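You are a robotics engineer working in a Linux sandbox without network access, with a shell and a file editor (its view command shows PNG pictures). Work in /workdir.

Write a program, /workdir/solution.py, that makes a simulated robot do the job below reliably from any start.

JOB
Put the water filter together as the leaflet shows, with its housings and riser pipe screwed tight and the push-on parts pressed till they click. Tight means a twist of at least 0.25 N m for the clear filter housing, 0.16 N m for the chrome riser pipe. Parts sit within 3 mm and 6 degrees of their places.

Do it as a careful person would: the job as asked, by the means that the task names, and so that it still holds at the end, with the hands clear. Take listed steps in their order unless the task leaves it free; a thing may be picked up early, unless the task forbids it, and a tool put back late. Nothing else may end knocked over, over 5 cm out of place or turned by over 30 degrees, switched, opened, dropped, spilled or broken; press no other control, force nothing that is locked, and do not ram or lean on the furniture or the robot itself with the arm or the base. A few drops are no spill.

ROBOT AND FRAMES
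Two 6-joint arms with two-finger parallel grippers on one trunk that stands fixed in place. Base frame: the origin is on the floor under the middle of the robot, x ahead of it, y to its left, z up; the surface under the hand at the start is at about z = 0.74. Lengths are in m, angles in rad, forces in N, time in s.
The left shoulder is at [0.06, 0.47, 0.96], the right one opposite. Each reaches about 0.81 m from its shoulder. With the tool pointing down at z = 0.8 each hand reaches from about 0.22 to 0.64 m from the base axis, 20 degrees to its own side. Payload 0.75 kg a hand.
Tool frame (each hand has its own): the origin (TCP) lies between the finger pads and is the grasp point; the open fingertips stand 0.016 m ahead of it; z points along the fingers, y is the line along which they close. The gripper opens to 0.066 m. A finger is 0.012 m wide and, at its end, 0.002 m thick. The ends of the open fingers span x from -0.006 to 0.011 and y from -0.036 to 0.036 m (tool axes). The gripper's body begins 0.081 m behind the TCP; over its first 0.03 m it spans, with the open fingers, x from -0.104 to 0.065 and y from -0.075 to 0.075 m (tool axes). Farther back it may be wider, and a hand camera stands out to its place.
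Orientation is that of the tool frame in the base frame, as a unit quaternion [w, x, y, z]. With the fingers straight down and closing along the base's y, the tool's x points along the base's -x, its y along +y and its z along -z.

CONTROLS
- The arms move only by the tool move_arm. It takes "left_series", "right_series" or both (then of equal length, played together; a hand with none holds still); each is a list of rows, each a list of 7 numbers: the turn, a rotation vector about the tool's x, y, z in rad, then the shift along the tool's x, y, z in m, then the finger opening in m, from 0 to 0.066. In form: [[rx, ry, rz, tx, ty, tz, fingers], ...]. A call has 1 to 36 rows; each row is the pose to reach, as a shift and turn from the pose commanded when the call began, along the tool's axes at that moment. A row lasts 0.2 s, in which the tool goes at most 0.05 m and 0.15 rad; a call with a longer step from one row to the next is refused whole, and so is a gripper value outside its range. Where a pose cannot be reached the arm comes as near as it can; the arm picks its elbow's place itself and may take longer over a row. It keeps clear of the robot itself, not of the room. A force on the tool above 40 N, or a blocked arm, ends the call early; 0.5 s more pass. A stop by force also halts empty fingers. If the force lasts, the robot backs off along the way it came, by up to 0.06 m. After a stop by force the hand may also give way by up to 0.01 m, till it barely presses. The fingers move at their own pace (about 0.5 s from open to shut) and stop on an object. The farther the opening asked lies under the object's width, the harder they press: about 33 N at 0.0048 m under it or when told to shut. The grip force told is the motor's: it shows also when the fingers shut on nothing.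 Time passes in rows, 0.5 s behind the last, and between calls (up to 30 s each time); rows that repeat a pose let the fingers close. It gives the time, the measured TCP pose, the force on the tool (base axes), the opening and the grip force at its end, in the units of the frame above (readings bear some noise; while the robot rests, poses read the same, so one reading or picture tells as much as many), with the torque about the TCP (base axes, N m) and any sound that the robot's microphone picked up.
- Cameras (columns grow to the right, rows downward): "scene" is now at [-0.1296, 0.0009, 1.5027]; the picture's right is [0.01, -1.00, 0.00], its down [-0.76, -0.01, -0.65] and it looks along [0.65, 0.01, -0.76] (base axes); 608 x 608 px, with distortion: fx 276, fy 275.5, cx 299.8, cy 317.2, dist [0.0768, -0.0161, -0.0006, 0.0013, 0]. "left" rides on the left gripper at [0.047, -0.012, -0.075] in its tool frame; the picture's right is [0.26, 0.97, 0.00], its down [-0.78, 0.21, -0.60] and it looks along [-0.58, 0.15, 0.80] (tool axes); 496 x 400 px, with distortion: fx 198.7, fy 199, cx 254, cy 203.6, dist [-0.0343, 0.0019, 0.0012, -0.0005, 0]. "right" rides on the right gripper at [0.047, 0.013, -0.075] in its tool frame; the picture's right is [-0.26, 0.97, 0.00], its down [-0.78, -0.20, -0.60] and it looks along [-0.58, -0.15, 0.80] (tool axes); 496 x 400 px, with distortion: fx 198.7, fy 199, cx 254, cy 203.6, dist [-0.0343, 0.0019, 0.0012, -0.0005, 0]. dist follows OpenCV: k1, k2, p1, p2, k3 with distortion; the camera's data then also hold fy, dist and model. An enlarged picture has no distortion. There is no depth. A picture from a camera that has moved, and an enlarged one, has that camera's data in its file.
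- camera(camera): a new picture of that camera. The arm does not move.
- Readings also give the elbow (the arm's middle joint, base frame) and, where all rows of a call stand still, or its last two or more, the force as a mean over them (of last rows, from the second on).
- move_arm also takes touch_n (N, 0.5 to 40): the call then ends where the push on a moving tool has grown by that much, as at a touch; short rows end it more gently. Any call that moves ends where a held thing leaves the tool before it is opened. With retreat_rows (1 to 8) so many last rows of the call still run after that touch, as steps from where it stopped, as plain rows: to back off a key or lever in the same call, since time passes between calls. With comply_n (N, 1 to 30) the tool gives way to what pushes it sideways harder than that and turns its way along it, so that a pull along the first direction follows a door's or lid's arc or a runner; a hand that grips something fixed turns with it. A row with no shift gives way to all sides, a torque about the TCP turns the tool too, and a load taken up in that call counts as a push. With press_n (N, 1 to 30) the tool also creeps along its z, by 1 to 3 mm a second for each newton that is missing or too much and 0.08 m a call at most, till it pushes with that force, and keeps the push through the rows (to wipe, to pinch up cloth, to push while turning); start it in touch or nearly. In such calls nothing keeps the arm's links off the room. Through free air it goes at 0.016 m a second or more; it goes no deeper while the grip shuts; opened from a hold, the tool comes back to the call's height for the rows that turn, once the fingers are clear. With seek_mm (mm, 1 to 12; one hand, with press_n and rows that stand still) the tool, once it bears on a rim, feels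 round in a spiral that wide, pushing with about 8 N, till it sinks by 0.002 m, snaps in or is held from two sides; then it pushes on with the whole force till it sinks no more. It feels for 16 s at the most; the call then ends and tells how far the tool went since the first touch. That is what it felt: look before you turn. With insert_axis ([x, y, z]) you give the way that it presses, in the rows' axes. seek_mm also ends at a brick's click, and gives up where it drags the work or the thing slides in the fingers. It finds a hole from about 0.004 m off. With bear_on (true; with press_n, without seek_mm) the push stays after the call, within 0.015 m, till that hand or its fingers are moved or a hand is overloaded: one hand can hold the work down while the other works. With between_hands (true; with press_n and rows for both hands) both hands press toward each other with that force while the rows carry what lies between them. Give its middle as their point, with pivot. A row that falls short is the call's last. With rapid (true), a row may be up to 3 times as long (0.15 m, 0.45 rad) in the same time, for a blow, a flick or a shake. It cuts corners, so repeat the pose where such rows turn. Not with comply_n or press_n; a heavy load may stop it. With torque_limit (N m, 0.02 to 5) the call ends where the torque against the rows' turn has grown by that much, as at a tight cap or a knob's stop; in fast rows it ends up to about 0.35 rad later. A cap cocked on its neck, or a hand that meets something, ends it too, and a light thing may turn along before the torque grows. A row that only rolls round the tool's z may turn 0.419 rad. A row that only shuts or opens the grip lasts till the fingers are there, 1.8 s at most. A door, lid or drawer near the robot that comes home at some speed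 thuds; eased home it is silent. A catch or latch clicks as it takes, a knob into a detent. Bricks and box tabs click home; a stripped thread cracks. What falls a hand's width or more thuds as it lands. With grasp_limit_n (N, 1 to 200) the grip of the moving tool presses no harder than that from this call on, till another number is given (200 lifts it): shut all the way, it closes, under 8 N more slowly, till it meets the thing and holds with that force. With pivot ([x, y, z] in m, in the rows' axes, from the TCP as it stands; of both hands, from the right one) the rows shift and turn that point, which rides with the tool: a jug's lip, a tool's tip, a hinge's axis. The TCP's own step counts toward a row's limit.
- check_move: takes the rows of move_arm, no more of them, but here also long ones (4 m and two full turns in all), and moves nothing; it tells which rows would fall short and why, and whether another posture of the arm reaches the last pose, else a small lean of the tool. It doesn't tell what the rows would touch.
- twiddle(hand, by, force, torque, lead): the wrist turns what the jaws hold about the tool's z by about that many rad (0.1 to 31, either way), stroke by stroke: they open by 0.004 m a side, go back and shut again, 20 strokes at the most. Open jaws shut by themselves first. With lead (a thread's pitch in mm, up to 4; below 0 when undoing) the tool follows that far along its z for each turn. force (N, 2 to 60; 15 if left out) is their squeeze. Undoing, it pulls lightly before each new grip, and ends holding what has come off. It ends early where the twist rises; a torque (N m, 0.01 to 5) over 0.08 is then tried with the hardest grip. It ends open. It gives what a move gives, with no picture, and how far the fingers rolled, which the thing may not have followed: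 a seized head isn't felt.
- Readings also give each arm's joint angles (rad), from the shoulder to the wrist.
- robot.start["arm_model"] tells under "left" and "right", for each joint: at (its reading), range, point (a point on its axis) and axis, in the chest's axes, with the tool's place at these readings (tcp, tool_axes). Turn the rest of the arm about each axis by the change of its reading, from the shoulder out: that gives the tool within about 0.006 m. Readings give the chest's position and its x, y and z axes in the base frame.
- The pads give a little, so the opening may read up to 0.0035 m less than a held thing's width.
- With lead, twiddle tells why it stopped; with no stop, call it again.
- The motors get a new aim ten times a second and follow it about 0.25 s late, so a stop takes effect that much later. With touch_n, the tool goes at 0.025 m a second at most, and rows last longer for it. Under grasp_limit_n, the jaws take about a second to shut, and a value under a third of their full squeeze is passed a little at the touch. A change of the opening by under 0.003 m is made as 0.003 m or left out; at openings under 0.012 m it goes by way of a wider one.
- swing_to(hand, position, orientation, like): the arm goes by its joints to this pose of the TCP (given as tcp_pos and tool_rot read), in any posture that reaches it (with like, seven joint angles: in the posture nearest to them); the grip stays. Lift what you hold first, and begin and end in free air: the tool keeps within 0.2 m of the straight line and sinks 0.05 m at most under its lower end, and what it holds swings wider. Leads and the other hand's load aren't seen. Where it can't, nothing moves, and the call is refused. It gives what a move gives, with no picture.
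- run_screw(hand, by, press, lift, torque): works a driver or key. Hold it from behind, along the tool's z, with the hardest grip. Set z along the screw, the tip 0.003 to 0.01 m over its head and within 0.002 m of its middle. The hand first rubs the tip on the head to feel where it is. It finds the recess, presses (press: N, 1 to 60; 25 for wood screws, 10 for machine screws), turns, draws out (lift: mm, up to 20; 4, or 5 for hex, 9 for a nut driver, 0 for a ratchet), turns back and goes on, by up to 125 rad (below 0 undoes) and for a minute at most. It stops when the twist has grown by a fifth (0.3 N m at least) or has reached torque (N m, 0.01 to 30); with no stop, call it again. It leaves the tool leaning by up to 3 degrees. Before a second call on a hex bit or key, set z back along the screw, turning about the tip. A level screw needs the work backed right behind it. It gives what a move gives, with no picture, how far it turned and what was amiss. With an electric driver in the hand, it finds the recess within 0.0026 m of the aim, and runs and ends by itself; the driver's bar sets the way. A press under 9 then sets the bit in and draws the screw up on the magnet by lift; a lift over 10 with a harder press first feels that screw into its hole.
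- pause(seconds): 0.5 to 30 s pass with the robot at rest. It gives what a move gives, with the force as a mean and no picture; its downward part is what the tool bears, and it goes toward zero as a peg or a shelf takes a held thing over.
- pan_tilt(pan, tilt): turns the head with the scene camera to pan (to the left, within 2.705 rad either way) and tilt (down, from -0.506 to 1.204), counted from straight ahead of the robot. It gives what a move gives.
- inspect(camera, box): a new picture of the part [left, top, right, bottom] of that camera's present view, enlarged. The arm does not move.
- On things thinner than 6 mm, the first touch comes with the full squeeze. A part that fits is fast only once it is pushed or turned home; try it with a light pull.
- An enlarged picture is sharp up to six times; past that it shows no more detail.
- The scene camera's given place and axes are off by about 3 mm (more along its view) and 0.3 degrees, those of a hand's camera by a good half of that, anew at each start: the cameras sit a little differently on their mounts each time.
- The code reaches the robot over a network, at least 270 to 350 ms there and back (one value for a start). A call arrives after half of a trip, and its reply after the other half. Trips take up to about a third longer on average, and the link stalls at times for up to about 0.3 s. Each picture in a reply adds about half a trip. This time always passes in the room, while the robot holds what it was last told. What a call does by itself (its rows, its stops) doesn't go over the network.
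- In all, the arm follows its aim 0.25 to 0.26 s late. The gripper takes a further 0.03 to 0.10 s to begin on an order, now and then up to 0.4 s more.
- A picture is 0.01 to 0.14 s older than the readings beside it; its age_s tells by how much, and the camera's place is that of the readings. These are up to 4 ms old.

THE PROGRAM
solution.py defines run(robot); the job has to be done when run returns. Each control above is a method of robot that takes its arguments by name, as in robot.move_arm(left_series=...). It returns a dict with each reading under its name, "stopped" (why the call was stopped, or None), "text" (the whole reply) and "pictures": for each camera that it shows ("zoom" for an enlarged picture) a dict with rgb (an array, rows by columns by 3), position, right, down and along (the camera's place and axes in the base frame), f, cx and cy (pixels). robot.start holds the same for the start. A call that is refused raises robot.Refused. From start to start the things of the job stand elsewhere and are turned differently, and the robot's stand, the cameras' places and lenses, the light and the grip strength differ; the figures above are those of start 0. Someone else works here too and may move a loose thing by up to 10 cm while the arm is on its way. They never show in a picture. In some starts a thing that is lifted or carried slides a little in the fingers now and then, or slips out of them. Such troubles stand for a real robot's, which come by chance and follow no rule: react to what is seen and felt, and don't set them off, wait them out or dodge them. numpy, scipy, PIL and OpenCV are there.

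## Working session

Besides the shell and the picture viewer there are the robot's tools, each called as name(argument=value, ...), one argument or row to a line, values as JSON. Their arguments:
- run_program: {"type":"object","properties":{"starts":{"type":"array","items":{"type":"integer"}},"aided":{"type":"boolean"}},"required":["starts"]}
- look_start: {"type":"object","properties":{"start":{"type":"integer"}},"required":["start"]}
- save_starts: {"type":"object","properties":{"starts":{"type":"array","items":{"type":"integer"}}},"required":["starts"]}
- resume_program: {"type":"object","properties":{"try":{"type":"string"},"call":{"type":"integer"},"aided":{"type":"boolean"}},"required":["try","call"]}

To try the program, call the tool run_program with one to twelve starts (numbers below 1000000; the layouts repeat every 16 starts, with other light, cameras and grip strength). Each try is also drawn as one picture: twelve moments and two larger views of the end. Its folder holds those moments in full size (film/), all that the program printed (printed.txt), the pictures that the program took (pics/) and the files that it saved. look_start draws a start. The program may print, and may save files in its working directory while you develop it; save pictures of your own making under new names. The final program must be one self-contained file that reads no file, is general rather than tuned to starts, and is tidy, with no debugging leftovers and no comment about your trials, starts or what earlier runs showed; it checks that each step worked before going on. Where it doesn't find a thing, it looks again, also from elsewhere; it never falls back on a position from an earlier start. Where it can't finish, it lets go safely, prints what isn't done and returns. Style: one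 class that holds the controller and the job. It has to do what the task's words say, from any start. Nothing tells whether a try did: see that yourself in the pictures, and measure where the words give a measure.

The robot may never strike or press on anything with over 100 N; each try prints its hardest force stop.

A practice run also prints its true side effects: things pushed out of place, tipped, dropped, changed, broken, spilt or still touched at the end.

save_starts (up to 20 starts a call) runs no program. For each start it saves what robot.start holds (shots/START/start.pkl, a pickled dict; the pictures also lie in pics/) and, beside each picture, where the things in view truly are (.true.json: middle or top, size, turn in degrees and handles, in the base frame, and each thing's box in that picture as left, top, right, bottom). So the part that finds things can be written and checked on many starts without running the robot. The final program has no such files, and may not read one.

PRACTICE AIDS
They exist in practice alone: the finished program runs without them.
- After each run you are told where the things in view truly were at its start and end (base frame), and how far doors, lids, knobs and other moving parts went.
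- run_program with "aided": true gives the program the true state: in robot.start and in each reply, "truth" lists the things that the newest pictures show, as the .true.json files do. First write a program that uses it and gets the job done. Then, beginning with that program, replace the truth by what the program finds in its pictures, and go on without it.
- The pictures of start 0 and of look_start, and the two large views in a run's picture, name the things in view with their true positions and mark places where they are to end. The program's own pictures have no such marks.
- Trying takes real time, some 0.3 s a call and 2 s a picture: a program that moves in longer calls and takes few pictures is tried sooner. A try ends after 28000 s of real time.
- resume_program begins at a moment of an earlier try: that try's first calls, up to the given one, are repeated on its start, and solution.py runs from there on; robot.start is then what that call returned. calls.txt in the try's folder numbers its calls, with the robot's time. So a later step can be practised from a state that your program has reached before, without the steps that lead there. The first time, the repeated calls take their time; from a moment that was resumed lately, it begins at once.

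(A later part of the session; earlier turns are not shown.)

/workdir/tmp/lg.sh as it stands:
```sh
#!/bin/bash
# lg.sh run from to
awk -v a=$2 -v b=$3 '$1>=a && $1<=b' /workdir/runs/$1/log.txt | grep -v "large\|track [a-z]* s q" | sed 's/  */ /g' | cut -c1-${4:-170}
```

run_program(
  starts=[32,33,34,36,37,38,39,40,42,45],
  aided=true,
)

```text
start 32: the program ran to its end; ended at 1829 s after 997 calls; force stops 0; side effects: none; picture: runs/047_start32/film.png
truly, at the start (base frame, m): white filter base middle [0.436, 0.074, 0.764], turned -168.0 degrees; red seal ring middle [0.362, 0.417, 0.757], turned 101.0 degrees; white sediment cartridge middle [0.511, -0.276, 0.788], turned 48.0 degrees; red seal ring middle [0.377, 0.34, 0.757], turned 101.0 degrees; black carbon cartridge middle [0.573, -0.324, 0.788], turned 89.0 degrees; red seal ring middle [0.391, 0.264, 0.757], turned 101.0 degrees; green mineral cartridge middle [0.632, -0.122, 0.78], turned 44.0 degrees; clear filter housing middle [0.457, 0.421, 0.774], turned -16.0 degrees; clear filter housing middle [0.505, 0.364, 0.793], turned 101.0 degrees; clear filter housing middle [0.481, 0.295, 0.774], turned 90.0 degrees; chrome riser pipe middle [0.441, -0.253, 0.759], turned -98.0 degrees; chrome swivel spout middle [0.387, -0.354, 0.757], turned -108.0 degrees; blue tap knob middle [0.47, -0.336, 0.756], turned 129.0 degrees; orange hose connector middle [0.49, -0.22, 0.757], turned 30.0 degrees; beige cartridge board middle [0.445, -0.275, 0.751], turned -90.0 degrees; green housing board middle [0.446, 0.353, 0.747], turned -79.0 degrees
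truly, at the end (base frame, m): white filter base middle [0.433, 0.085, 0.764], turned -164.0 degrees; red seal ring middle [0.358, 0.064, 0.772], turned -76.0 degrees; white sediment cartridge middle [0.508, 0.107, 0.81], turned 171.0 degrees; red seal ring middle [0.433, 0.086, 0.772], turned -36.0 degrees; black carbon cartridge middle [0.434, 0.085, 0.81], turned 61.0 degrees; red seal ring middle [0.509, 0.107, 0.772], turned 24.0 degrees; green mineral cartridge middle [0.358, 0.063, 0.81], turned 30.0 degrees; clear filter housing middle [0.433, 0.085, 0.819], turned 65.0 degrees; clear filter housing middle [0.508, 0.107, 0.819], turned 49.0 degrees; clear filter housing middle [0.359, 0.063, 0.819], turned -138.0 degrees; chrome riser pipe middle [0.301, 0.046, 0.814], turned -103.0 degrees; chrome swivel spout middle [0.294, 0.069, 0.865], turned -163.0 degrees; blue tap knob middle [0.301, 0.046, 0.882], turned 163.0 degrees; orange hose connector middle [0.564, 0.124, 0.794], turned 20.0 degrees
The water filter is assembled.

start 33: the program ran to its end; ended at 1901 s after 1106 calls; force stops 0; side effects: none; picture: runs/047_start33/film.png
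truly, at the start (base frame, m): white filter base middle [0.467, -0.016, 0.764], turned -135.0 degrees; red seal ring middle [0.321, 0.396, 0.757], turned 83.0 degrees; white sediment cartridge middle [0.503, -0.252, 0.788], turned 8.0 degrees; red seal ring middle [0.312, 0.318, 0.757], turned 83.0 degrees; black carbon cartridge middle [0.521, -0.413, 0.788], turned 126.0 degrees; red seal ring middle [0.303, 0.241, 0.757], turned 83.0 degrees; green mineral cartridge middle [0.568, -0.279, 0.78], turned 73.0 degrees; clear filter housing middle [0.45, 0.381, 0.793], turned 83.0 degrees; clear filter housing middle [0.441, 0.303, 0.793], turned 83.0 degrees; clear filter housing middle [0.432, 0.226, 0.793], turned 83.0 degrees; chrome riser pipe middle [0.281, -0.374, 0.759], turned 74.0 degrees; chrome swivel spout middle [0.316, -0.474, 0.749], turned 27.0 degrees; blue tap knob middle [0.442, -0.231, 0.756], turned -51.0 degrees; orange hose connector middle [0.426, -0.477, 0.749], turned 134.0 degrees; green housing board middle [0.382, 0.31, 0.747], turned -97.0 degrees; beige cartridge board middle [0.399, -0.324, 0.751], turned -91.0 degrees
truly, at the end (base frame, m): white filter base middle [0.462, -0.012, 0.764], turned -132.0 degrees; red seal ring middle [0.515, 0.045, 0.772], turned -23.0 degrees; white sediment cartridge middle [0.515, 0.046, 0.81], turned 115.0 degrees; red seal ring middle [0.462, -0.013, 0.772], turned -10.0 degrees; black carbon cartridge middle [0.462, -0.012, 0.81], turned 113.0 degrees; red seal ring middle [0.408, -0.069, 0.772], turned 34.0 degrees; green mineral cartridge middle [0.41, -0.069, 0.81], turned -14.0 degrees; clear filter housing middle [0.409, -0.069, 0.819], turned 120.0 degrees; clear filter housing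 middle [0.462, -0.012, 0.819], turned 156.0 degrees; clear filter housing middle [0.514, 0.046, 0.819], turned -20.0 degrees; chrome riser pipe middle [0.369, -0.114, 0.814], turned -48.0 degrees; chrome swivel spout middle [0.351, -0.097, 0.865], turned -132.0 degrees; blue tap knob middle [0.369, -0.114, 0.882], turned -138.0 degrees; orange hose connector middle [0.554, 0.088, 0.794], turned -119.0 degrees
Trying again: stopped in row 4 (left hand): the held thing left the tool; the commanded pose is now the measured one.
The water filter is assembled.

start 34: the program ran to its end; ended at 2520 s after 1512 calls; force stops 0; side effects: none; picture: runs/047_start34/film.png
truly, at the start (base frame, m): white filter base middle [0.521, -0.017, 0.764], turned -5.0 degrees; red seal ring middle [0.426, 0.35, 0.757], turned 85.0 degrees; white sediment cartridge middle [0.563, -0.3, 0.788], turned -119.0 degrees; red seal ring middle [0.419, 0.273, 0.757], turned 85.0 degrees; black carbon cartridge middle [0.611, -0.398, 0.788], turned 16.0 degrees; red seal ring middle [0.411, 0.195, 0.757], turned 85.0 degrees; green mineral cartridge middle [0.672, -0.161, 0.78], turned 89.0 degrees; clear filter housing middle [0.555, 0.338, 0.793], turned 85.0 degrees; clear filter housing middle [0.548, 0.261, 0.793], turned 85.0 degrees; clear filter housing middle [0.501, 0.203, 0.774], turned 35.0 degrees; chrome riser pipe middle [0.517, -0.36, 0.759], turned -17.0 degrees; chrome swivel spout middle [0.334, -0.276, 0.754], turned 158.0 degrees; blue tap knob middle [0.434, -0.231, 0.756], turned 99.0 degrees; orange hose connector middle [0.374, -0.242, 0.757], turned -100.0 degrees; green housing board middle [0.488, 0.266, 0.747], turned -95.0 degrees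; beige cartridge board middle [0.495, -0.325, 0.751], turned -90.0 degrees
truly, at the end (base frame, m): white filter base middle [0.496, -0.036, 0.764], turned -44.0 degrees; red seal ring middle [0.44, 0.018, 0.772], turned 43.0 degrees; white sediment cartridge middle [0.44, 0.018, 0.81], turned -103.0 degrees; red seal ring middle [0.552, -0.09, 0.772], turned -10.0 degrees; black carbon cartridge middle [0.495, -0.036, 0.81], turned 31.0 degrees; red seal ring middle [0.495, -0.037, 0.772], turned 22.0 degrees; green mineral cartridge middle [0.552, -0.09, 0.81], turned 150.0 degrees; clear filter housing middle [0.496, -0.036, 0.819], turned 141.0 degrees; clear filter housing middle [0.439, 0.018, 0.819], turned 35.0 degrees; clear filter housing middle [0.552, -0.09, 0.819], turned 72.0 degrees; chrome riser pipe middle [0.595, -0.132, 0.814], turned -100.0 degrees; chrome swivel spout middle [0.578, -0.149, 0.865], turned -45.0 degrees; blue tap knob middle [0.595, -0.132, 0.882], turned 52.0 degrees; orange hose connector middle [0.398, 0.058, 0.794], turned 28.0 degrees
Trying again: the connector doesn't go on its seat.
The water filter is assembled.

start 36: the program ran to its end; ended at 1972 s after 1163 calls; force stops 2, the hardest at 40 N; side effects: none; picture: runs/047_start36/film.png
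truly, at the start (base frame, m): white filter base middle [0.535, -0.057, 0.764], turned -168.0 degrees; red seal ring middle [0.398, 0.327, 0.757], turned 90.0 degrees; white sediment cartridge middle [0.566, -0.345, 0.788], turned -151.0 degrees; red seal ring middle [0.398, 0.249, 0.757], turned 90.0 degrees; black carbon cartridge middle [0.608, -0.468, 0.788], turned -157.0 degrees; red seal ring middle [0.399, 0.171, 0.757], turned 90.0 degrees; green mineral cartridge middle [0.681, -0.245, 0.78], turned 32.0 degrees; clear filter housing middle [0.528, 0.328, 0.793], turned 90.0 degrees; clear filter housing middle [0.528, 0.25, 0.793], turned 90.0 degrees; clear filter housing middle [0.529, 0.172, 0.793], turned 90.0 degrees; chrome riser pipe middle [0.517, -0.285, 0.761], turned 74.0 degrees; chrome swivel spout middle [0.489, -0.456, 0.757], turned 164.0 degrees; blue tap knob middle [0.372, -0.392, 0.756], turned 168.0 degrees; orange hose connector middle [0.446, -0.384, 0.757], turned -71.0 degrees; green housing board middle [0.468, 0.249, 0.747], turned -90.0 degrees; beige cartridge board middle [0.49, -0.372, 0.751], turned -92.0 degrees
truly, at the end (base frame, m): white filter base middle [0.506, 0.001, 0.764], turned -146.0 degrees; red seal ring middle [0.571, 0.045, 0.772], turned 49.0 degrees; white sediment cartridge middle [0.571, 0.045, 0.81], turned -161.0 degrees; red seal ring middle [0.441, -0.044, 0.772], turned 16.0 degrees; black carbon cartridge middle [0.506, 0.001, 0.81], turned -168.0 degrees; red seal ring middle [0.506, 0.002, 0.772], turned 75.0 degrees; green mineral cartridge middle [0.442, -0.043, 0.81], turned 6.0 degrees; clear filter housing middle [0.506, 0.001, 0.819], turned 144.0 degrees; clear filter housing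 middle [0.442, -0.043, 0.819], turned 29.0 degrees; clear filter housing middle [0.571, 0.045, 0.819], turned -21.0 degrees; chrome riser pipe middle [0.393, -0.077, 0.814], turned -79.0 degrees; chrome swivel spout middle [0.379, -0.057, 0.865], turned -147.0 degrees; blue tap knob middle [0.393, -0.077, 0.882], turned 96.0 degrees
Trying again: stopped in row 4 (right hand): the force on the tool passed its limit at 40 N (the readings are from after the stop); the commanded pose is now the measured one.
Trying again: stopped in row 1 (left hand): the force on the tool passed its limit at 40 N (the readings are from after the stop); the commanded pose is now the measured one.
The water filter is assembled.

start 37: the program ran to its end; ended at 2171 s after 1303 calls; force stops 0; side effects: none; picture: runs/047_start37/film.png
truly, at the start (base frame, m): white filter base middle [0.533, 0.02, 0.764], turned 172.0 degrees; red seal ring middle [0.409, 0.338, 0.757], turned 98.0 degrees; white sediment cartridge middle [0.794, -0.375, 0.78], turned -6.0 degrees; red seal ring middle [0.42, 0.261, 0.757], turned 98.0 degrees; black carbon cartridge middle [0.687, -0.307, 0.78], turned -133.0 degrees; red seal ring middle [0.43, 0.184, 0.757], turned 98.0 degrees; green mineral cartridge middle [0.674, -0.238, 0.78], turned -116.0 degrees; clear filter housing middle [0.515, 0.336, 0.774], turned -21.0 degrees; clear filter housing middle [0.549, 0.278, 0.793], turned 98.0 degrees; clear filter housing middle [0.559, 0.201, 0.793], turned 98.0 degrees; chrome riser pipe middle [0.526, -0.259, 0.759], turned -140.0 degrees; chrome swivel spout middle [0.356, -0.382, 0.757], turned 68.0 degrees; blue tap knob middle [0.417, -0.213, 0.756], turned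 17.0 degrees; orange hose connector middle [0.375, -0.432, 0.76], turned -5.0 degrees; green housing board middle [0.489, 0.27, 0.747], turned -82.0 degrees; beige cartridge board middle [0.476, -0.321, 0.751], turned -94.0 degrees
truly, at the end (base frame, m): white filter base middle [0.515, -0.04, 0.764], turned 148.0 degrees; red seal ring middle [0.449, 0.001, 0.772], turned 51.0 degrees; white sediment cartridge middle [0.581, -0.081, 0.81], turned 67.0 degrees; red seal ring middle [0.58, -0.081, 0.772], turned 48.0 degrees; black carbon cartridge middle [0.515, -0.04, 0.81], turned -135.0 degrees; red seal ring middle [0.514, -0.04, 0.772], turned 21.0 degrees; green mineral cartridge middle [0.449, 0.001, 0.81], turned -112.0 degrees; clear filter housing middle [0.581, -0.081, 0.819], turned 137.0 degrees; clear filter housing middle [0.449, 0.001, 0.819], turned 32.0 degrees; clear filter housing middle [0.515, -0.04, 0.819], turned -44.0 degrees; chrome riser pipe middle [0.398, 0.033, 0.814], turned 171.0 degrees; chrome swivel spout middle [0.411, 0.054, 0.865], turned 148.0 degrees; blue tap knob middle [0.398, 0.033, 0.882], turned 28.0 degrees
The water filter is assembled.

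start 38: the program ran to its end; ended at 1549 s after 864 calls; force stops 0; side effects: none; picture: runs/047_start38/film.png
truly, at the start (base frame, m): white filter base middle [0.372, 0.029, 0.764], turned -112.0 degrees; red seal ring middle [0.299, 0.423, 0.757], turned 88.0 degrees; white sediment cartridge middle [0.485, -0.203, 0.788], turned 96.0 degrees; red seal ring middle [0.297, 0.345, 0.757], turned 88.0 degrees; black carbon cartridge middle [0.583, -0.177, 0.78], turned 4.0 degrees; red seal ring middle [0.294, 0.267, 0.757], turned 88.0 degrees; green mineral cartridge middle [0.508, -0.128, 0.78], turned -63.0 degrees; clear filter housing middle [0.429, 0.419, 0.793], turned 88.0 degrees; clear filter housing middle [0.427, 0.341, 0.793], turned 88.0 degrees; clear filter housing middle [0.424, 0.263, 0.793], turned 88.0 degrees; chrome riser pipe middle [0.328, -0.297, 0.759], turned 53.0 degrees; chrome swivel spout middle [0.383, -0.248, 0.757], turned -38.0 degrees; blue tap knob middle [0.375, -0.395, 0.756], turned 9.0 degrees; orange hose connector middle [0.399, -0.307, 0.757], turned 154.0 degrees; green housing board middle [0.367, 0.343, 0.747], turned -92.0 degrees; beige cartridge board middle [0.359, -0.293, 0.751], turned -89.0 degrees
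truly, at the end (base frame, m): white filter base middle [0.371, 0.028, 0.764], turned -112.0 degrees; red seal ring middle [0.4, 0.1, 0.772], turned -144.0 degrees; white sediment cartridge middle [0.4, 0.1, 0.81], turned 57.0 degrees; red seal ring middle [0.371, 0.028, 0.772], turned -43.0 degrees; black carbon cartridge middle [0.371, 0.028, 0.81], turned 27.0 degrees; red seal ring middle [0.341, -0.043, 0.772], turned -11.0 degrees; green mineral cartridge middle [0.341, -0.044, 0.81], turned 80.0 degrees; clear filter housing middle [0.341, -0.044, 0.819], turned -30.0 degrees; clear filter housing middle [0.371, 0.028, 0.819], turned -77.0 degrees; clear filter housing middle [0.4, 0.1, 0.819], turned -31.0 degrees; chrome riser pipe middle [0.318, -0.1, 0.814], turned -43.0 degrees; chrome swivel spout middle [0.296, -0.09, 0.865], turned -113.0 degrees; blue tap knob middle [0.318, -0.1, 0.882], turned -72.0 degrees; orange hose connector middle [0.422, 0.154, 0.794], turned 56.0 degrees; green housing board middle [0.367, 0.343, 0.747], turned -92.0 degrees
The water filter is assembled.

start 39: the program ran to its end; ended at 2012 s after 1111 calls; force stops 0; side effects: none; picture: runs/047_start39/film.png
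truly, at the start (base frame, m): white filter base middle [0.488, 0.139, 0.764], turned -174.0 degrees; red seal ring middle [0.355, 0.446, 0.757], turned 85.0 degrees; white sediment cartridge middle [0.712, -0.298, 0.78], turned 47.0 degrees; red seal ring middle [0.349, 0.369, 0.757], turned 85.0 degrees; black carbon cartridge middle [0.567, -0.366, 0.788], turned 8.0 degrees; red seal ring middle [0.343, 0.291, 0.757], turned 85.0 degrees; green mineral cartridge middle [0.641, -0.265, 0.78], turned -38.0 degrees; clear filter housing middle [0.485, 0.436, 0.793], turned 85.0 degrees; clear filter housing middle [0.479, 0.358, 0.793], turned 85.0 degrees; clear filter housing middle [0.472, 0.28, 0.793], turned 85.0 degrees; chrome riser pipe middle [0.461, -0.299, 0.759], turned -98.0 degrees; chrome swivel spout middle [0.405, -0.325, 0.757], turned 104.0 degrees; blue tap knob middle [0.337, -0.388, 0.756], turned 83.0 degrees; orange hose connector middle [0.442, -0.214, 0.757], turned 117.0 degrees; green housing board middle [0.419, 0.363, 0.747], turned -95.0 degrees; beige cartridge board middle [0.434, -0.301, 0.751], turned -86.0 degrees
truly, at the end (base frame, m): white filter base middle [0.492, 0.099, 0.764], turned -156.0 degrees; red seal ring middle [0.564, 0.131, 0.772], turned 18.0 degrees; white sediment cartridge middle [0.563, 0.13, 0.81], turned 161.0 degrees; red seal ring middle [0.492, 0.099, 0.772], turned -47.0 degrees; black carbon cartridge middle [0.492, 0.099, 0.81], turned 4.0 degrees; red seal ring middle [0.421, 0.067, 0.772], turned -25.0 degrees; green mineral cartridge middle [0.421, 0.068, 0.81], turned -13.0 degrees; clear filter housing middle [0.564, 0.13, 0.819], turned 149.0 degrees; clear filter housing middle [0.492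, 0.099, 0.819], turned -48.0 degrees; clear filter housing middle [0.421, 0.067, 0.819], turned -107.0 degrees; chrome riser pipe middle [0.366, 0.043, 0.814], turned 141.0 degrees; chrome swivel spout middle [0.356, 0.065, 0.865], turned -157.0 degrees; blue tap knob middle [0.366, 0.043, 0.882], turned 36.0 degrees; orange hose connector middle [0.617, 0.154, 0.794], turned 179.0 degrees
Trying again: the connector isn't where it was.
The water filter is assembled.

start 40: the program ran to its end; ended at 2230 s after 1341 calls; force stops 0; side effects: none; picture: runs/047_start40/film.png
truly, at the start (base frame, m): white filter base middle [0.48, -0.066, 0.764], turned 160.0 degrees; red seal ring middle [0.38, 0.377, 0.757], turned 82.0 degrees; white sediment cartridge middle [0.704, -0.374, 0.78], turned 69.0 degrees; red seal ring middle [0.369, 0.3, 0.757], turned 82.0 degrees; black carbon cartridge middle [0.629, -0.218, 0.78], turned -23.0 degrees; red seal ring middle [0.359, 0.223, 0.757], turned 82.0 degrees; green mineral cartridge middle [0.654, -0.293, 0.754], turned 95.0 degrees; clear filter housing middle [0.509, 0.36, 0.793], turned 82.0 degrees; clear filter housing middle [0.452, 0.294, 0.774], turned 1.0 degrees; clear filter housing middle [0.487, 0.205, 0.793], turned 82.0 degrees; chrome riser pipe middle [0.476, -0.257, 0.759], turned -146.0 degrees; chrome swivel spout middle [0.404, -0.383, 0.757], turned 97.0 degrees; blue tap knob middle [0.362, -0.278, 0.756], turned 11.0 degrees; orange hose connector middle [0.317, -0.401, 0.757], turned 137.0 degrees; beige cartridge board middle [0.445, -0.325, 0.751], turned -90.0 degrees; green housing board middle [0.439, 0.291, 0.747], turned -98.0 degrees
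truly, at the end (base frame, m): white filter base middle [0.476, -0.073, 0.764], turned 163.0 degrees; red seal ring middle [0.55, -0.096, 0.772], turned -44.0 degrees; white sediment cartridge middle [0.55, -0.095, 0.81], turned 68.0 degrees; red seal ring middle [0.476, -0.073, 0.772], turned -23.0 degrees; black carbon cartridge middle [0.476, -0.073, 0.81], turned -39.0 degrees; red seal ring middle [0.401, -0.05, 0.772], turned 62.0 degrees; green mineral cartridge middle [0.402, -0.05, 0.81], turned -47.0 degrees; clear filter housing middle [0.476, -0.073, 0.819], turned -28.0 degrees; clear filter housing middle [0.55, -0.096, 0.819], turned 4.0 degrees; clear filter housing middle [0.401, -0.05, 0.819], turned -27.0 degrees; chrome riser pipe middle [0.344, -0.032, 0.814], turned 171.0 degrees; chrome swivel spout middle [0.351, -0.009, 0.865], turned 162.0 degrees; blue tap knob middle [0.344, -0.032, 0.882], turned -125.0 degrees
Trying again: the right arm fell short.
Trying again: the riser doesn't get tight.
The water filter is assembled.

start 42: the program ran to its end; ended at 1943 s after 1143 calls; force stops 0; side effects: none; picture: runs/047_start42/film.png
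truly, at the start (base frame, m): white filter base middle [0.462, 0.039, 0.764], turned 23.0 degrees; red seal ring middle [0.361, 0.455, 0.757], turned 91.0 degrees; white sediment cartridge middle [0.646, -0.173, 0.78], turned 114.0 degrees; red seal ring middle [0.362, 0.377, 0.757], turned 91.0 degrees; black carbon cartridge middle [0.534, -0.128, 0.78], turned -10.0 degrees; red seal ring middle [0.364, 0.299, 0.757], turned 91.0 degrees; green mineral cartridge middle [0.54, -0.208, 0.788], turned 108.0 degrees; clear filter housing middle [0.451, 0.451, 0.774], turned -179.0 degrees; clear filter housing middle [0.462, 0.379, 0.774], turned 163.0 degrees; clear filter housing middle [0.494, 0.301, 0.793], turned 91.0 degrees; chrome riser pipe middle [0.316, -0.314, 0.759], turned -11.0 degrees; chrome swivel spout middle [0.318, -0.409, 0.757], turned -39.0 degrees; blue tap knob middle [0.392, -0.339, 0.756], turned -38.0 degrees; orange hose connector middle [0.319, -0.196, 0.76], turned -174.0 degrees; beige cartridge board middle [0.422, -0.311, 0.751], turned -89.0 degrees; green housing board middle [0.432, 0.378, 0.747], turned -89.0 degrees
truly, at the end (base frame, m): white filter base middle [0.445, 0.078, 0.764], turned 40.0 degrees; red seal ring middle [0.384, 0.029, 0.772], turned -50.0 degrees; white sediment cartridge middle [0.385, 0.029, 0.81], turned 153.0 degrees; red seal ring middle [0.444, 0.08, 0.772], turned 128.0 degrees; black carbon cartridge middle [0.445, 0.079, 0.81], turned 30.0 degrees; red seal ring middle [0.505, 0.128, 0.772], turned 127.0 degrees; green mineral cartridge middle [0.505, 0.129, 0.81], turned 44.0 degrees; clear filter housing middle [0.445, 0.078, 0.819], turned 47.0 degrees; clear filter housing middle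 [0.385, 0.029, 0.819], turned -145.0 degrees; clear filter housing middle [0.505, 0.128, 0.819], turned 5.0 degrees; chrome riser pipe middle [0.551, 0.167, 0.814], turned -24.0 degrees; chrome swivel spout middle [0.566, 0.148, 0.865], turned 40.0 degrees; blue tap knob middle [0.551, 0.167, 0.882], turned -43.0 degrees; orange hose connector middle [0.34, -0.009, 0.794], turned -69.0 degrees
Trying again: the housing isn't where it was.
The water filter is assembled.

start 45: the program ran to its end; ended at 1844 s after 1035 calls; force stops 0; side effects: none; picture: runs/047_start45/film.png
truly, at the start (base frame, m): white filter base middle [0.437, 0.008, 0.764], turned 147.0 degrees; red seal ring middle [0.365, 0.361, 0.757], turned 95.0 degrees; white sediment cartridge middle [0.741, -0.304, 0.78], turned -41.0 degrees; red seal ring middle [0.371, 0.284, 0.757], turned 95.0 degrees; black carbon cartridge middle [0.522, -0.293, 0.788], turned 120.0 degrees; red seal ring middle [0.377, 0.206, 0.757], turned 95.0 degrees; green mineral cartridge middle [0.561, -0.211, 0.788], turned -80.0 degrees; clear filter housing middle [0.471, 0.369, 0.774], turned -46.0 degrees; clear filter housing middle [0.501, 0.294, 0.793], turned 95.0 degrees; clear filter housing middle [0.507, 0.216, 0.793], turned 95.0 degrees; chrome riser pipe middle [0.553, -0.387, 0.759], turned -41.0 degrees; chrome swivel spout middle [0.417, -0.347, 0.757], turned 138.0 degrees; blue tap knob middle [0.391, -0.215, 0.756], turned -137.0 degrees; orange hose connector middle [0.332, -0.145, 0.749], turned 103.0 degrees; beige cartridge board middle [0.437, -0.279, 0.751], turned -90.0 degrees; green housing board middle [0.441, 0.289, 0.747], turned -85.0 degrees
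truly, at the end (base frame, m): white filter base middle [0.437, 0.009, 0.764], turned 147.0 degrees; red seal ring middle [0.372, 0.053, 0.772], turned -61.0 degrees; white sediment cartridge middle [0.502, -0.034, 0.81], turned 60.0 degrees; red seal ring middle [0.437, 0.008, 0.772], turned 15.0 degrees; black carbon cartridge middle [0.437, 0.009, 0.81], turned 86.0 degrees; red seal ring middle [0.502, -0.034, 0.772], turned 53.0 degrees; green mineral cartridge middle [0.372, 0.052, 0.81], turned -23.0 degrees; clear filter housing middle [0.372, 0.052, 0.819], turned 68.0 degrees; clear filter housing middle [0.437, 0.009, 0.819], turned -5.0 degrees; clear filter housing middle [0.502, -0.034, 0.819], turned -43.0 degrees; chrome riser pipe middle [0.322, 0.085, 0.814], turned -135.0 degrees; chrome swivel spout middle [0.336, 0.104, 0.865], turned 144.0 degrees; blue tap knob middle [0.322, 0.085, 0.882], turned 160.0 degrees; orange hose connector middle [0.551, -0.066, 0.794], turned -44.0 degrees
Trying again: stopped in row 5 (left hand): the held thing left the tool; the commanded pose is now the measured one.
The water filter is assembled.
```

```bash
cd /workdir; python tmp/dg.py 047 -q | cut -c1-230 | head -90
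```

```text
047_start32 1828.6 END cpu 97 mem 246 undone [] | h11 h7 h4 r-1
   riL riL riL whR blR grR hoL hoL hoL coR>13 coL riR riR spR4 knR
047_start33 1901.0 END cpu 112 mem 240 undone [] | h21 h7 h19 r2
   riL riL riL whR blR grR hoL hoL hoL hoL coR>5 coL riR spR knR
   220 unsettled [0.5 0.6 3. ] tol 0.9 q [ 92. 81. 102. -28. 100. 82.] err [-1.6 -1.3 -8.5 7.4 7.6 -2. ] bias [ 1
   252 unsettled [-1.1 -1.7 -1.9] tol 0.9 q [ 84. 71. 116. 2. 127. 245.] err [-1. -0. 6.6 0.9 0.3 -1.1] bias [-0.
   273 STOP move_arm stopped in row 4 (left hand): the held thing left the tool; the commanded pose is now the me
   274 MISHAP stopped in row 4 (left hand): the held thing left the tool; the commanded pose is now the measured 
   318 unsettled [ 0.1 0.7 -2.1] tol 0.9 q [ 94. 83. 107. 27. 73. -52.] err [ 0.2 -0.9 9.3 -1. -10.8 -0.2] bias [
   794 unsettled [2.6 0.8 2.5] tol 1.5 q [111. 96. 110. 47. 57. -74.] err [-1.6 -1.2 -5.7 -9.4 -0.2 2.7] bias [ 2
   837 unsettled [ 2. -0.3 1.1] tol 0.9 q [ 39. 96. 123. 134. 95. -200.] err [ 0.1 -0. -4.5 0. -5.1 3.3] bias [ 0
047_start34 2519.6 END cpu 153 mem 238 undone [] | h6 h7 h5 r-1
   DRAG DRAG riL riL riL5 whR blR grR hoL hoL hoL> hoR coR coR PUSH riR spR>10 spR>4 spR knR
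   161 unsettled [ 0.5 -1.5 3.2] tol 0.9 q [ 79. 97. 99. 20. 61. -36.] err [ 0.5 -3.4 -1.8 3.8 -1.8 -0.2] bias [-
   496 unsettled [-2.8 0.5 -1.7] tol 0.9 q [ 90. 68. 131. -9. 74. 19.] err [ 3.3 -2.8 10.1 -0.7 -3.3 4.8] bias [-
   947 MISHAP the connector doesn't go on its seat
   1000 unsettled [0.3 0.4 2.1] tol 0.9 q [ 121. 96. 104. -85. 101. -149.] err [ 0.4 -2.5 -0.8 -2.8 1.9 3.3] bias
   1022 unsettled [-1.1 0.1 -2. ] tol 0.9 q [ 122. 97. 105. -87. 101. -147.] err [ 2.1 1.7 4.6 -5.3 -3.9 1.9] bia
   1085 unsettled [-0.5 -0.6 -2.1] tol 0.9 q [ 27. 103. 94. 116. 115. 133.] err [-1. 2.2 3.2 1.9 -0.1 -9.7] bias 
047_start36 1972.0 END cpu 111 mem 237 undone [] | h11 h25 h22 r-1
   DRAG DRAG DRAG riL riL riL riL whR blR grR hoL hoL hoL coR>5 coL riR spR knR
   91 STOP move_arm stopped in row 4 (right hand): the force on the tool passed its limit at 40 N (the readings a
   92 MISHAP stopped in row 4 (right hand): the force on the tool passed its limit at 40 N (the readings are from
   146 unsettled [-1.3 3.4 -2.6] tol 2.0 q [ 86. 101. 83. -29. 104. -240.] err [-0.9 -5.4 18.5 -4.3 -3.4 9.6] bia
   201 STOP move_arm stopped in row 1 (left hand): the force on the tool passed its limit at 40 N (the readings a
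   202 MISHAP stopped in row 1 (left hand): the force on the tool passed its limit at 40 N (the readings are from
   240 unsettled [ 0.7 -0.5 1.8] tol 0.9 q [ 81. 104. 83. -57. 95. -205.] err [ 0.5 -2.1 -0.1 -4.3 -1.6 3.6] bias
   274 unsettled [-1.6 -2.1 -2.8] tol 0.9 q [ 78. 101. 81. 5. 52. -10.] err [-0.5 -6.8 19.7 1.3 -6. -1.1] bias [-
047_start37 2171.1 END cpu 115 mem 231 undone [] | h21 h8 h43 r0
   DRAG riL riL riL> riR blR grR whR hoL hoL hoL> hoR coR5 riR spR5 knR
   328 unsettled [-0.8 0.6 -1.9] tol 0.9 q [ 68. 95. 95. 82. 75. 200.] err [ 0.9 -1.4 7.5 -1.1 -4.1 -2.1] bias [-
   726 unsettled [-1.7 -0.1 -2.6] tol 1.5 q [ 43. 103. 83. 85. 107. 166.] err [ 0.1 1.5 6.1 4.1 0.8 -2.7] bias [ 
047_start38 1548.7 END cpu 95 mem 233 undone [] | h7 h7 h7 r0
   riL riL riL whR blR grR hoL hoL hoL coR>7 coL riR spR knR
047_start39 2011.8 END cpu 114 mem 243 undone [] | h19 h23 h6 r22
   DRAG riL riL riL blR grR whR> whL hoL hoL hoL coR>5 coR>5 coL riR spR knR
   113 unsettled [-2. 2.3 -4. ] tol 2.0 q [ 64. 99. 84. -20. 121. -234.] err [ 0.1 2.3 8.7 -4.1 1.5 4. ] bias [-0
   200 unsettled [-2.7 -2.2 -6.4] tol 2.0 q [90. 96. 87. 0. 56. -1.] err [ 0. 0.5 11.9 7.8 5.7 -2.6] bias [ 0.3 2
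   765 MISHAP the connector isn't where it was
047_start40 2229.7 END cpu 135 mem 247 undone [] | h20 h31 h7 r1
   riL riL riL>4 riR whR blR grR hoL hoL hoL> hoR coR4 coR4 PUSH riR spR knR
   561 unsettled [2.3 1.4 3.8] tol 2.0 q [ 56. 76. 85. 31. 119. 238.] err [ -0. 2.5 -15. -0.3 1.3 -0.1] bias [ 0.
   811 STOP move_arm None | right hand out of reach, approached as far as the arm can: row 16 (row 16: the arm wo
   812 MISHAP the right arm fell short
   887 unsettled [-0.6 -0.2 -1.8] tol 0.9 q [ 32. 104. 96. 109. 98. 140.] err [-0.1 2.2 1.9 1.6 -0.4 0.2] bias [-
   1225 MISHAP the riser doesn't get tight
047_start42 1942.8 END cpu 116 mem 242 undone [] | h22 h7 h5 r16
   DRAG riL riL riL grR blR whR hoL hoL4 hoL4 hoL coR riR> riL spR>6 spL knR> knL
   124 unsettled [-1.9 -0.9 -1.3] tol 1.2 q [ 24. 17. 239. -5. 44. 36.] err [ 1.8 4.4 -2. 11.6 8.9 -8.5] bias [-0
   571 MISHAP the housing isn't where it was
   772 unsettled [ 0.9 -1.2 2. ] tol 1.2 q [ 103. 84. 110. 62. 86. -109.] err [-0.5 0.2 -5.9 0.7 1.1 -2.6] bias [
047_start45 1844.3 END cpu 105 mem 242 undone [] | h20 h6 h5 r0
   riL riL riL blR whR grR hoL hoL hoL hoL coR>5 coR riR spR knR
   88 unsettled [ 0.6 2. -1.3] tol 0.9 q [ 86. 99. 95. -25. 71. 53.] err [-3.3 2.5 -3.8 6.2 9.5 -6.6] bias [ 2.5 
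   550 STOP move_arm stopped in row 5 (left hand): the held thing left the tool; the commanded pose is now the me
   551 MISHAP stopped in row 5 (left hand): the held thing left the tool; the commanded pose is now the measured 
('black', 'insert') 20 [0.41, 0.43, 0.43, 0.43] 0.46 0.54
('black', 'loc') 10 [2.08, 2.16, 2.23, 2.28] 2.34 2.5
('black', 'seat_of') 10 [0.33, 0.37, 0.37, 0.38] 0.41 0.43
('black', 'take') 10 [0.44, 0.46, 0.46, 0.47] 0.47 0.5
('connector', 'insert') 43 [0.39, 0.4, 0.4, 0.4] 0.49 0.58
('connector', 'loc') 12 [2.23, 2.28, 2.31, 2.36] 2.57 2.86
('connector', 'put_down') 7 [0.32, 0.39, 0.4, 0.4] 0.4 0.49
('connector', 'seat_of') 12 [0.49, 0.51, 0.52, 0.53] 0.56 0.6
('connector', 'take') 18 [0.09, 0.43, 0.45, 0.45] 0.51 0.6
('green', 'insert') 20 [0.41, 0.43, 0.45, 0.46] 0.5 0.59
('green', 'loc') 10 [1.94, 2.2, 2.22, 2.24] 2.26 2.45
('green', 'seat_of') 10 [0.42, 0.45, 0.47, 0.47] 0.49 0.53
('green', 'take') 10 [0.33, 0.46, 0.46, 0.47] 0.5 0.52
('housing', 'LOCBAD') 1 [0.18] 0.18 0.18
('housing', 'insert') 90 [0.35, 0.38, 0.38, 0.39] 0.43 0.57
('housing', 'loc') 39 [1.64, 1.73, 1.74, 1.76] 2.03 2.53
('housing', 'put_down') 3 [0.43, 0.47, 0.49] 0.47 0.49
('housing', 'seat_of') 60 [0.4, 0.41, 0.41, 0.42] 0.48 0.56
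('housing', 'take') 36 [0.12, 0.38, 0.39, 0.39] 0.45 0.56
('knob', 'insert') 21 [0.43, 0.44, 0.45, 0.46] 0.57 0.63
('knob', 'loc') 10 [2.72, 2.78, 2.82, 2.87] 2.98 3.12
('knob', 'put_down') 1 [0.46] 0.46 0.46
('knob', 'seat_of') 10 [0.48, 0.5, 0.51, 0.52] 0.63 0.7
('knob', 'take') 11 [0.55, 0.57, 0.58, 0.61] 0.63 0.69
('ring', 'insert') 61 [0.34, 0.49, 0.5, 0.51] 0.62 0.72
('ring', 'loc') 30 [2.78, 2.84, 2.85, 2.85] 2.95 3.19
('ring', 'put_down') 2 [0.56, 0.67] 0.67 0.67
('ring', 'seat_of') 30 [0.5, 0.52, 0.52, 0.52] 0.58 0.68
('ring', 'take') 33 [0.5, 0.51, 0.52, 0.52] 0.56 0.67
('riser', 'LOCBAD') 4 [0.9, 0.99, 1.09, 1.24] 1.09 1.24
('riser', 'insert') 27 [0.34, 0.34, 0.34, 0.35] 0.39 0.49
('riser', 'loc') 17 [1.59, 1.66, 1.67, 1.7] 1.81 2.31
('riser', 'put_down') 1 [0.43] 0.43 0.43
('riser', 'seat_of') 21 [0.35, 0.36, 0.37, 0.37] 0.4 0.53
```

```bash
cd /workdir && tmp/lg.sh 047_start36 60 112 170; echo ...; tmp/lg.sh 047_start36 180 215 170; echo; grep -h "turned riser" runs/047_*/log.txt | awk 'length<700' | grep -v "twist\( |[-0-9.]*|\)*$" | cut -c1-330
```

```text
 61 116.3 locate green sr 2.25 d=[-0.7 -0.6 -0.3] tilt 0/0
 63 119.8 locate black sr 2.38 d=[-1.8 0.9 -1.1] tilt 0/0
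 64 119.8 locate white sr 2.09 d=[-1.9 0.3 -0.1] tilt 0/0
 66 124.4 locate riser sr 1.96 d=[ 1.1 -0.4 -3.3] tilt 94/93
 68 127.8 locate spout sr 1.96 d=[ 0.4 -0.2 -3.2] tilt 90/90
 68 127.8 === ADVANCE ring cpu 28 ([0.535, -0.057, 0.764], -168.0)
 68 127.8 drag -1 0.36 right 
 72 137.2 sight left True q0.55 n191 off [ 3.4 -0.3 1.2 1. 0. 1.8]
 74 141.7 resync right [ 0.9 0.1 4.3 -5.4 -1.9 7.9]
 78 147.0 grip 0.0 26.1
 84 151.3 === ADVANCE ring cpu 30 ([0.535, -0.057, 0.764], -168.0)
 84 151.3 drag -1 0.36 right 
 91 161.6 STOP move_arm stopped in row 4 (right hand): the force on the tool passed its limit at 40 N (the readings are from after the stop); the commanded pose is now th
 91 161.6 resync right [ 0.6 -0.2 2.2 -3.1 -0.7 3.4]
 92 162.7 MISHAP stopped in row 4 (right hand): the force on the tool passed its limit at 40 N (the readings are from after the stop); the commanded pose is now the measu
 92 162.7 recover
 103 174.4 survey 
 103 174.4 === ADVANCE ring cpu 35 ([0.536, -0.056, 0.764], -168.0)
 103 174.4 drag -1 0.36 right 
 111 197.0 grip 0.0416 33.1
...
 183 299.8 track ring slr q0.63 n102 off [-1 4 0] [ 0.1 -0. -0.1] d=[-0.5 -0.2 0.2] tilt 0/0 [77. -0. 54.] t0 y158
 187 306.9 lower left ring 
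 191 313.3 secure ring
 191 313.3 seat_of ring 0.03
 194 313.3 track ring slr q0.59 n104 off [ 1 -3 0] [-0.1 -0.5 0.5] d=[0.2 0.5 0.5] tilt 0/0 [79. 0. 32.] t0 y157
 194 313.3 === ADVANCE ring cpu 42 ([0.509, -0.002, 0.764], -147.0)
 194 313.3 PLAN ring -0.078 left 2.2 lean0.6d az0.3 z14 spin 1.83 0.0s
 194 313.3 take 
 197 319.4 track ring ls q0.62 n63 off [ -9 -20 0] [-0.4 0.6 -0. ] d=[ 1.6 1. -0.5] tilt 0/0 
 201 325.8 STOP move_arm stopped in row 1 (left hand): the force on the tool passed its limit at 40 N (the readings are from after the stop); the commanded pose is now th
 201 325.8 resync left [ 1. -0.7 0.2 -0.6 0.5 1.6]
 202 326.9 MISHAP stopped in row 1 (left hand): the force on the tool passed its limit at 40 N (the readings are from after the stop); the commanded pose is now the measu
 202 326.9 recover

 934 1721.6    turned riser dz 0.3 twist |-0.10| 0.0 0.01 |-0.12| 0.06 0.08 |-0.12| -0.02 -0.01 |-0.23| 0.13 0.22 |-0.20| 0.1 0.2 |-0.20| 0.15 0.23 |-0.19| 0.34 |-0.11| 0.28 |0.05| 0.26
1036 1791.5    turned riser dz 0.3 twist |-0.02| -0.09 0.13 0.14 0.13 |-0.15| 0.02 -0.0 0.19 0.27 |-0.06| 0.2 0.16 |-0.13| 0.38 |-0.05| 0.25 |-0.18| 0.43
1397 2326.8    turned riser dz 0.3 twist |0.02| 0.09 0.05 0.04 |-0.11| 0.21 0.14 0.09 |-0.08| 0.46 |-0.11| 0.4 |-0.19| 0.44
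1091 1860.1    turned riser dz 0.3 twist |-0.01| 0.03 0.14 0.01 0.19 |0.02| 0.11 0.07 |0.05| 0.25 |0.02| 0.35 |-0.17| 0.34
1233 2056.4    turned riser dz 0.3 twist |-0.08| 0.11 0.12 0.2 |0.03| 0.12 0.18 |0.01| 0.21 0.35 |0.13| 0.19 0.34 |-0.18| 0.13 0.34
 793 1433.7    turned riser dz 0.3 twist |0.02| 0.02 -0.03 0.14 0.09 -0.02 -0.06 |-0.08| 0.08 0.13 0.2 0.36 |-0.13| 0.24 |-0.02| 0.31
1028 1868.2    turned riser dz 0.3 twist |-0.03| 0.0 -0.06 -0.01 -0.06 -0.05 -0.05 |-0.08| -0.15 -0.05 0.08 0.21 0.2 0.19 |-0.09| 0.36 |-0.17| 0.3 |-0.08| 0.34
1225 2045.2    turned riser dz 0.3 twist |-0.15| -0.01 -0.07 0.05 0.14 0.01 0.03 |-0.09| -0.01 0.11 0.11 0.34 |0.04| 0.06 0.15 |0.01| 0.21 0.07 0.14 0.33 |-0.03| 0.17 0.01 |0.02| 0.18 0.13 0.19 0.32 |0.04| 0.24 0.12 |-0.15| 0.12 0.07 |-0.00| 0.17 0.16 0.15 0.3 |-0.08| 0.16 0.13 |-0.03| 0.25 |-0.13| 0.15 0.11 |-0.12| 0.18 0.02 0.
1266 2106.9    turned riser dz 0.0 twist |-0.04| 0.1 0.28 |-0.08| 0.05 0.34 |-0.12| 0.1 0.32
1041 1757.3    turned riser dz 0.3 twist |0.06| 0.04 0.02 -0.02 -0.09 |-0.15| 0.13 0.07 0.11 0.12 |-0.08| 0.35 |-0.06| 0.31 |-0.01| 0.36
 952 1704.0    turned riser dz 0.3 twist |-0.06| 0.16 0.15 -0.01 0.06 0.03 0.07 |-0.07| 0.07 0.19 0.25 |-0.05| 0.24 |-0.17| 0.37
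```

```bash
cd /workdir && tmp/lg.sh 047_start34 868 1012 150 | grep -v "sight\|unsettled"; echo; tmp/lg.sh 047_start40 1010 1275 900 | grep "turn\|strokes\|MISHAP\|track riser"
```

```text
 868 1478.9 grip 0.0165 33.2
 869 1480.8 insert right connector 0.7853981633974483
 877 1495.1 track connector slr q0.40 n44 off [-13 -25 0] [ 0.3 -0.1 -1.9] d=[-0.8 0.5 -1.1] tilt 1/1 [-134. 1. 84.] t1 y54
 882 1500.2 track connector slr q0.41 n44 off [-1 6 0] [ 0.1 -0.1 0.8] d=[-1.1 -0. -0.8] tilt 0/2 [-136. 2. 76.] t2 y54
 883 1504.1 lower right connector 
 885 1507.9 press 4 dz [1. 1.5 8.4] F [-8.3 -9.7 13.7] op 0.0165
 886 1509.8 press 9 dz [1.4 1.7 8.3] F [ -8.6 -14.4 20.4] op 0.0165
 892 1513.8 track connector slr q0.39 n44 off [-6 24 0] [-0. 0.1 0. ] d=[-0.2 0.3 -0.1] tilt 1/3 [-136. 0. 71.] t3 y54
 895 1520.1 lower right connector 
 897 1523.7 press 4 dz [0.8 1.2 7.7] F [ -7.2 -15. 13.2] op 0.0165
 898 1525.6 press 9 dz [2. 2. 7.5] F [-5.8 -8.6 17. ] op 0.0165
 904 1529.6 track connector slr q0.41 n42 off [-3 69 1] [-0.4 -0. 0.1] d=[-0.8 0.7 -0.5] tilt 3/5 [-134. -1. 74.] t5 y57
 908 1533.7 track connector slr q0.48 n43 off [ 2 21 0] [ 0.2 -0.2 0.6] d=[-0.2 0.4 0.2] tilt 1/2 [-135. -0. 73.] t2 y57
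 911 1540.1 lower right connector 
 913 1543.8 press 4 dz [0.2 1.9 8.3] F [ -8.1 -17. 14.5] op 0.0165
 914 1545.8 press 9 dz [1.1 2. 8.2] F [ -6.7 -14.3 19.1] op 0.0165
 920 1549.8 track connector slr q0.43 n42 off [ 0 57 1] [-0.2 0.2 0.2] d=[-1. 0.6 -0.2] tilt 3/4 [-137. -0. 72.] t4 y58
 924 1553.5 track connector slr q0.48 n41 off [0 4 0] [ 0.1 -0.1 0.2] d=[-0.6 0.2 -0.5] tilt 0/0 [-134. 0. 73.] t0 y58
 927 1559.9 lower right connector 
 929 1563.5 press 4 dz [0.4 1.3 7.9] F [ -7.2 -11.1 14.1] op 0.0165
 930 1565.3 press 9 dz [0.9 1.5 7.7] F [-7. -9. 17.5] op 0.0165
 936 1569.4 track connector slr q0.46 n44 off [ 0 51 0] [-0.2 0.1 0. ] d=[-1.1 0.9 -0.3] tilt 3/4 [-135. -0. 71.] t4 y58
 940 1573.2 track connector slr q0.50 n51 off [-1 1 0] [-0.1 -0.1 0.1] d=[-0.5 1. 0.2] tilt 0/0 [-135. -0. 74.] t0 y58
 942 1578.2 lower right connector 
 944 1581.8 press 4 dz [0.1 1.5 7.6] F [ -8.1 -17.8 15.4] op 0.0165
 945 1583.6 press 9 dz [1.9 1.5 7.3] F [ -7.3 -16.4 18.6] op 0.0165
 947 1586.4 MISHAP the connector doesn't go on its seat
 947 1586.4 recover
 947 1586.4 set_aside right
 947 1586.4 put_down right 
 951 1598.6 track connector rs q0.43 n25 off [-50 29 -9] [ 0.8 1.1 -0. ] d=[-1.4 1.6 -3.1] tilt 93/97 
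 967 1616.5 survey 
 967 1616.5 === ADVANCE connector cpu 105 ([0.496, -0.035, 0.764], -43.0)
 967 1616.5 PLAN connector -0.136 right 2.1 lean0.8u az0.0 z25 spin 0.79 0.1s
 967 1616.5 take 
 970 1629.8 track connector rs q0.48 n56 off [1 0 2] [-0.3 -2.3 -2.7] d=[-1.3 2.2 -2.7] tilt 89/90 
 973 1635.5 grip 0.0165 32.7
 974 1637.4 insert right connector 0.7853981633974483
 981 1658.5 track connector sr q0.46 n22 off [ -1 -10 -1] [ 0.4 -0.6 0.1] d=[-0.3 -0. 0.9] tilt 0/1 [-135. -0. 85.] t1 y65
 984 1661.4 track connector sr q0.44 n22 off [0 0 0] [ 0. -0. 0.1] d=[-0.5 -0.3 1.4] tilt 0/1 [-137. 1. 71.] t1 y66
 987 1666.9 lower right connector 
 989 1670.6 press 4 dz [ 0.8 2.2 11.1] F [-10.1 -15.7 18.4] op 0.0165
 990 1672.5 press 9 dz [ 0.9 2.4 11.1] F [-12.1 -21.4 23.1] op 0.0165
 995 1676.8 track connector sr q0.44 n22 off [-1 3 0] [ 0.1 0.1 -0.3] d=[-0.9 -0.1 1.3] tilt 0/1 [-136. 2. 70.] t1 y66
1000 1684.9 lower right connector 
1002 1688.6 press 4 dz [-0. 2.8 11. ] F [ -8.8 -12. 17.6] op 0.0165
1003 1690.6 press 9 dz [ 0.1 3. 10.9] F [-11.2 -18.9 22.8] op 0.0165
1008 1694.7 track connector sr q0.40 n22 off [0 5 0] [-0. -0.1 -0. ] d=[-1.3 -0.1 0.9] tilt 0/1 [-137. 1. 70.] t1 y66
1009 1697.7 lower right connector 
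1011 1701.2 press 4 dz [-0.1 3.4 11.3] F [-7.8 -8.5 17.9] op 0.0165
1012 1703.1 press 9 dz [ 0. 3.4 11.3] F [-11.5 -19.3 22.6] op 0.0165

1084 1850.6 turned riser dz 5.7 twist |-0.04| |-0.08| |-0.04| |-0.08| |-0.04| |-0.02| |-0.01| |-0.02| |-0.05| |-0.06| |-0.05| |0.00| |-0.03| |-0.02| |-0.05| |-0.05| |-0.01| |-0.06| |-0.04| |-0.04| |-0.05| |-0.02| |-0.08| |-0.03|
1084 1850.6 turn riser 9
1084 1850.6 strokes right lean0.8d az0.0 z18 1.0
1225 2045.2 turned riser dz 0.3 twist |-0.15| -0.01 -0.07 0.05 0.14 0.01 0.03 |-0.09| -0.01 0.11 0.11 0.34 |0.04| 0.06 0.15 |0.01| 0.21 0.07 0.14 0.33 |-0.03| 0.17 0.01 |0.02| 0.18 0.13 0.19 0.32 |0.04| 0.24 0.12 |-0.15| 0.12 0.07 |-0.00| 0.17 0.16 0.15 0.3 |-0.08| 0.16 0.13 |-0.03| 0.25 |-0.13| 0.15 0.11 |-0.12| 0.18 0.02 0.21 0.22 0.19 0.18 |-0.20| 0.26 |0.06| 0.11 0.1 |-0.18| 0.17 -0.03 0.22 0.15 0.33 |-0.10| 0.21 -0.03 |-0.28| 0.15 -0.08
1225 2045.2 MISHAP the riser doesn't get tight
1241 2068.2 turn riser 9
1241 2068.2 strokes left lean0.8d az0.0 z18 0.7
1266 2106.9 turned riser dz 0.0 twist |-0.04| 0.1 0.28 |-0.08| 0.05 0.34 |-0.12| 0.1 0.32
1269 2106.9 track riser slr q0.38 n48 off [-10 -4 0] [-0.8 0.4 -0.5] d=[-0.7 -0.2 -0.5] tilt 0/0 [138. -1. 74.] t0 y8
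```

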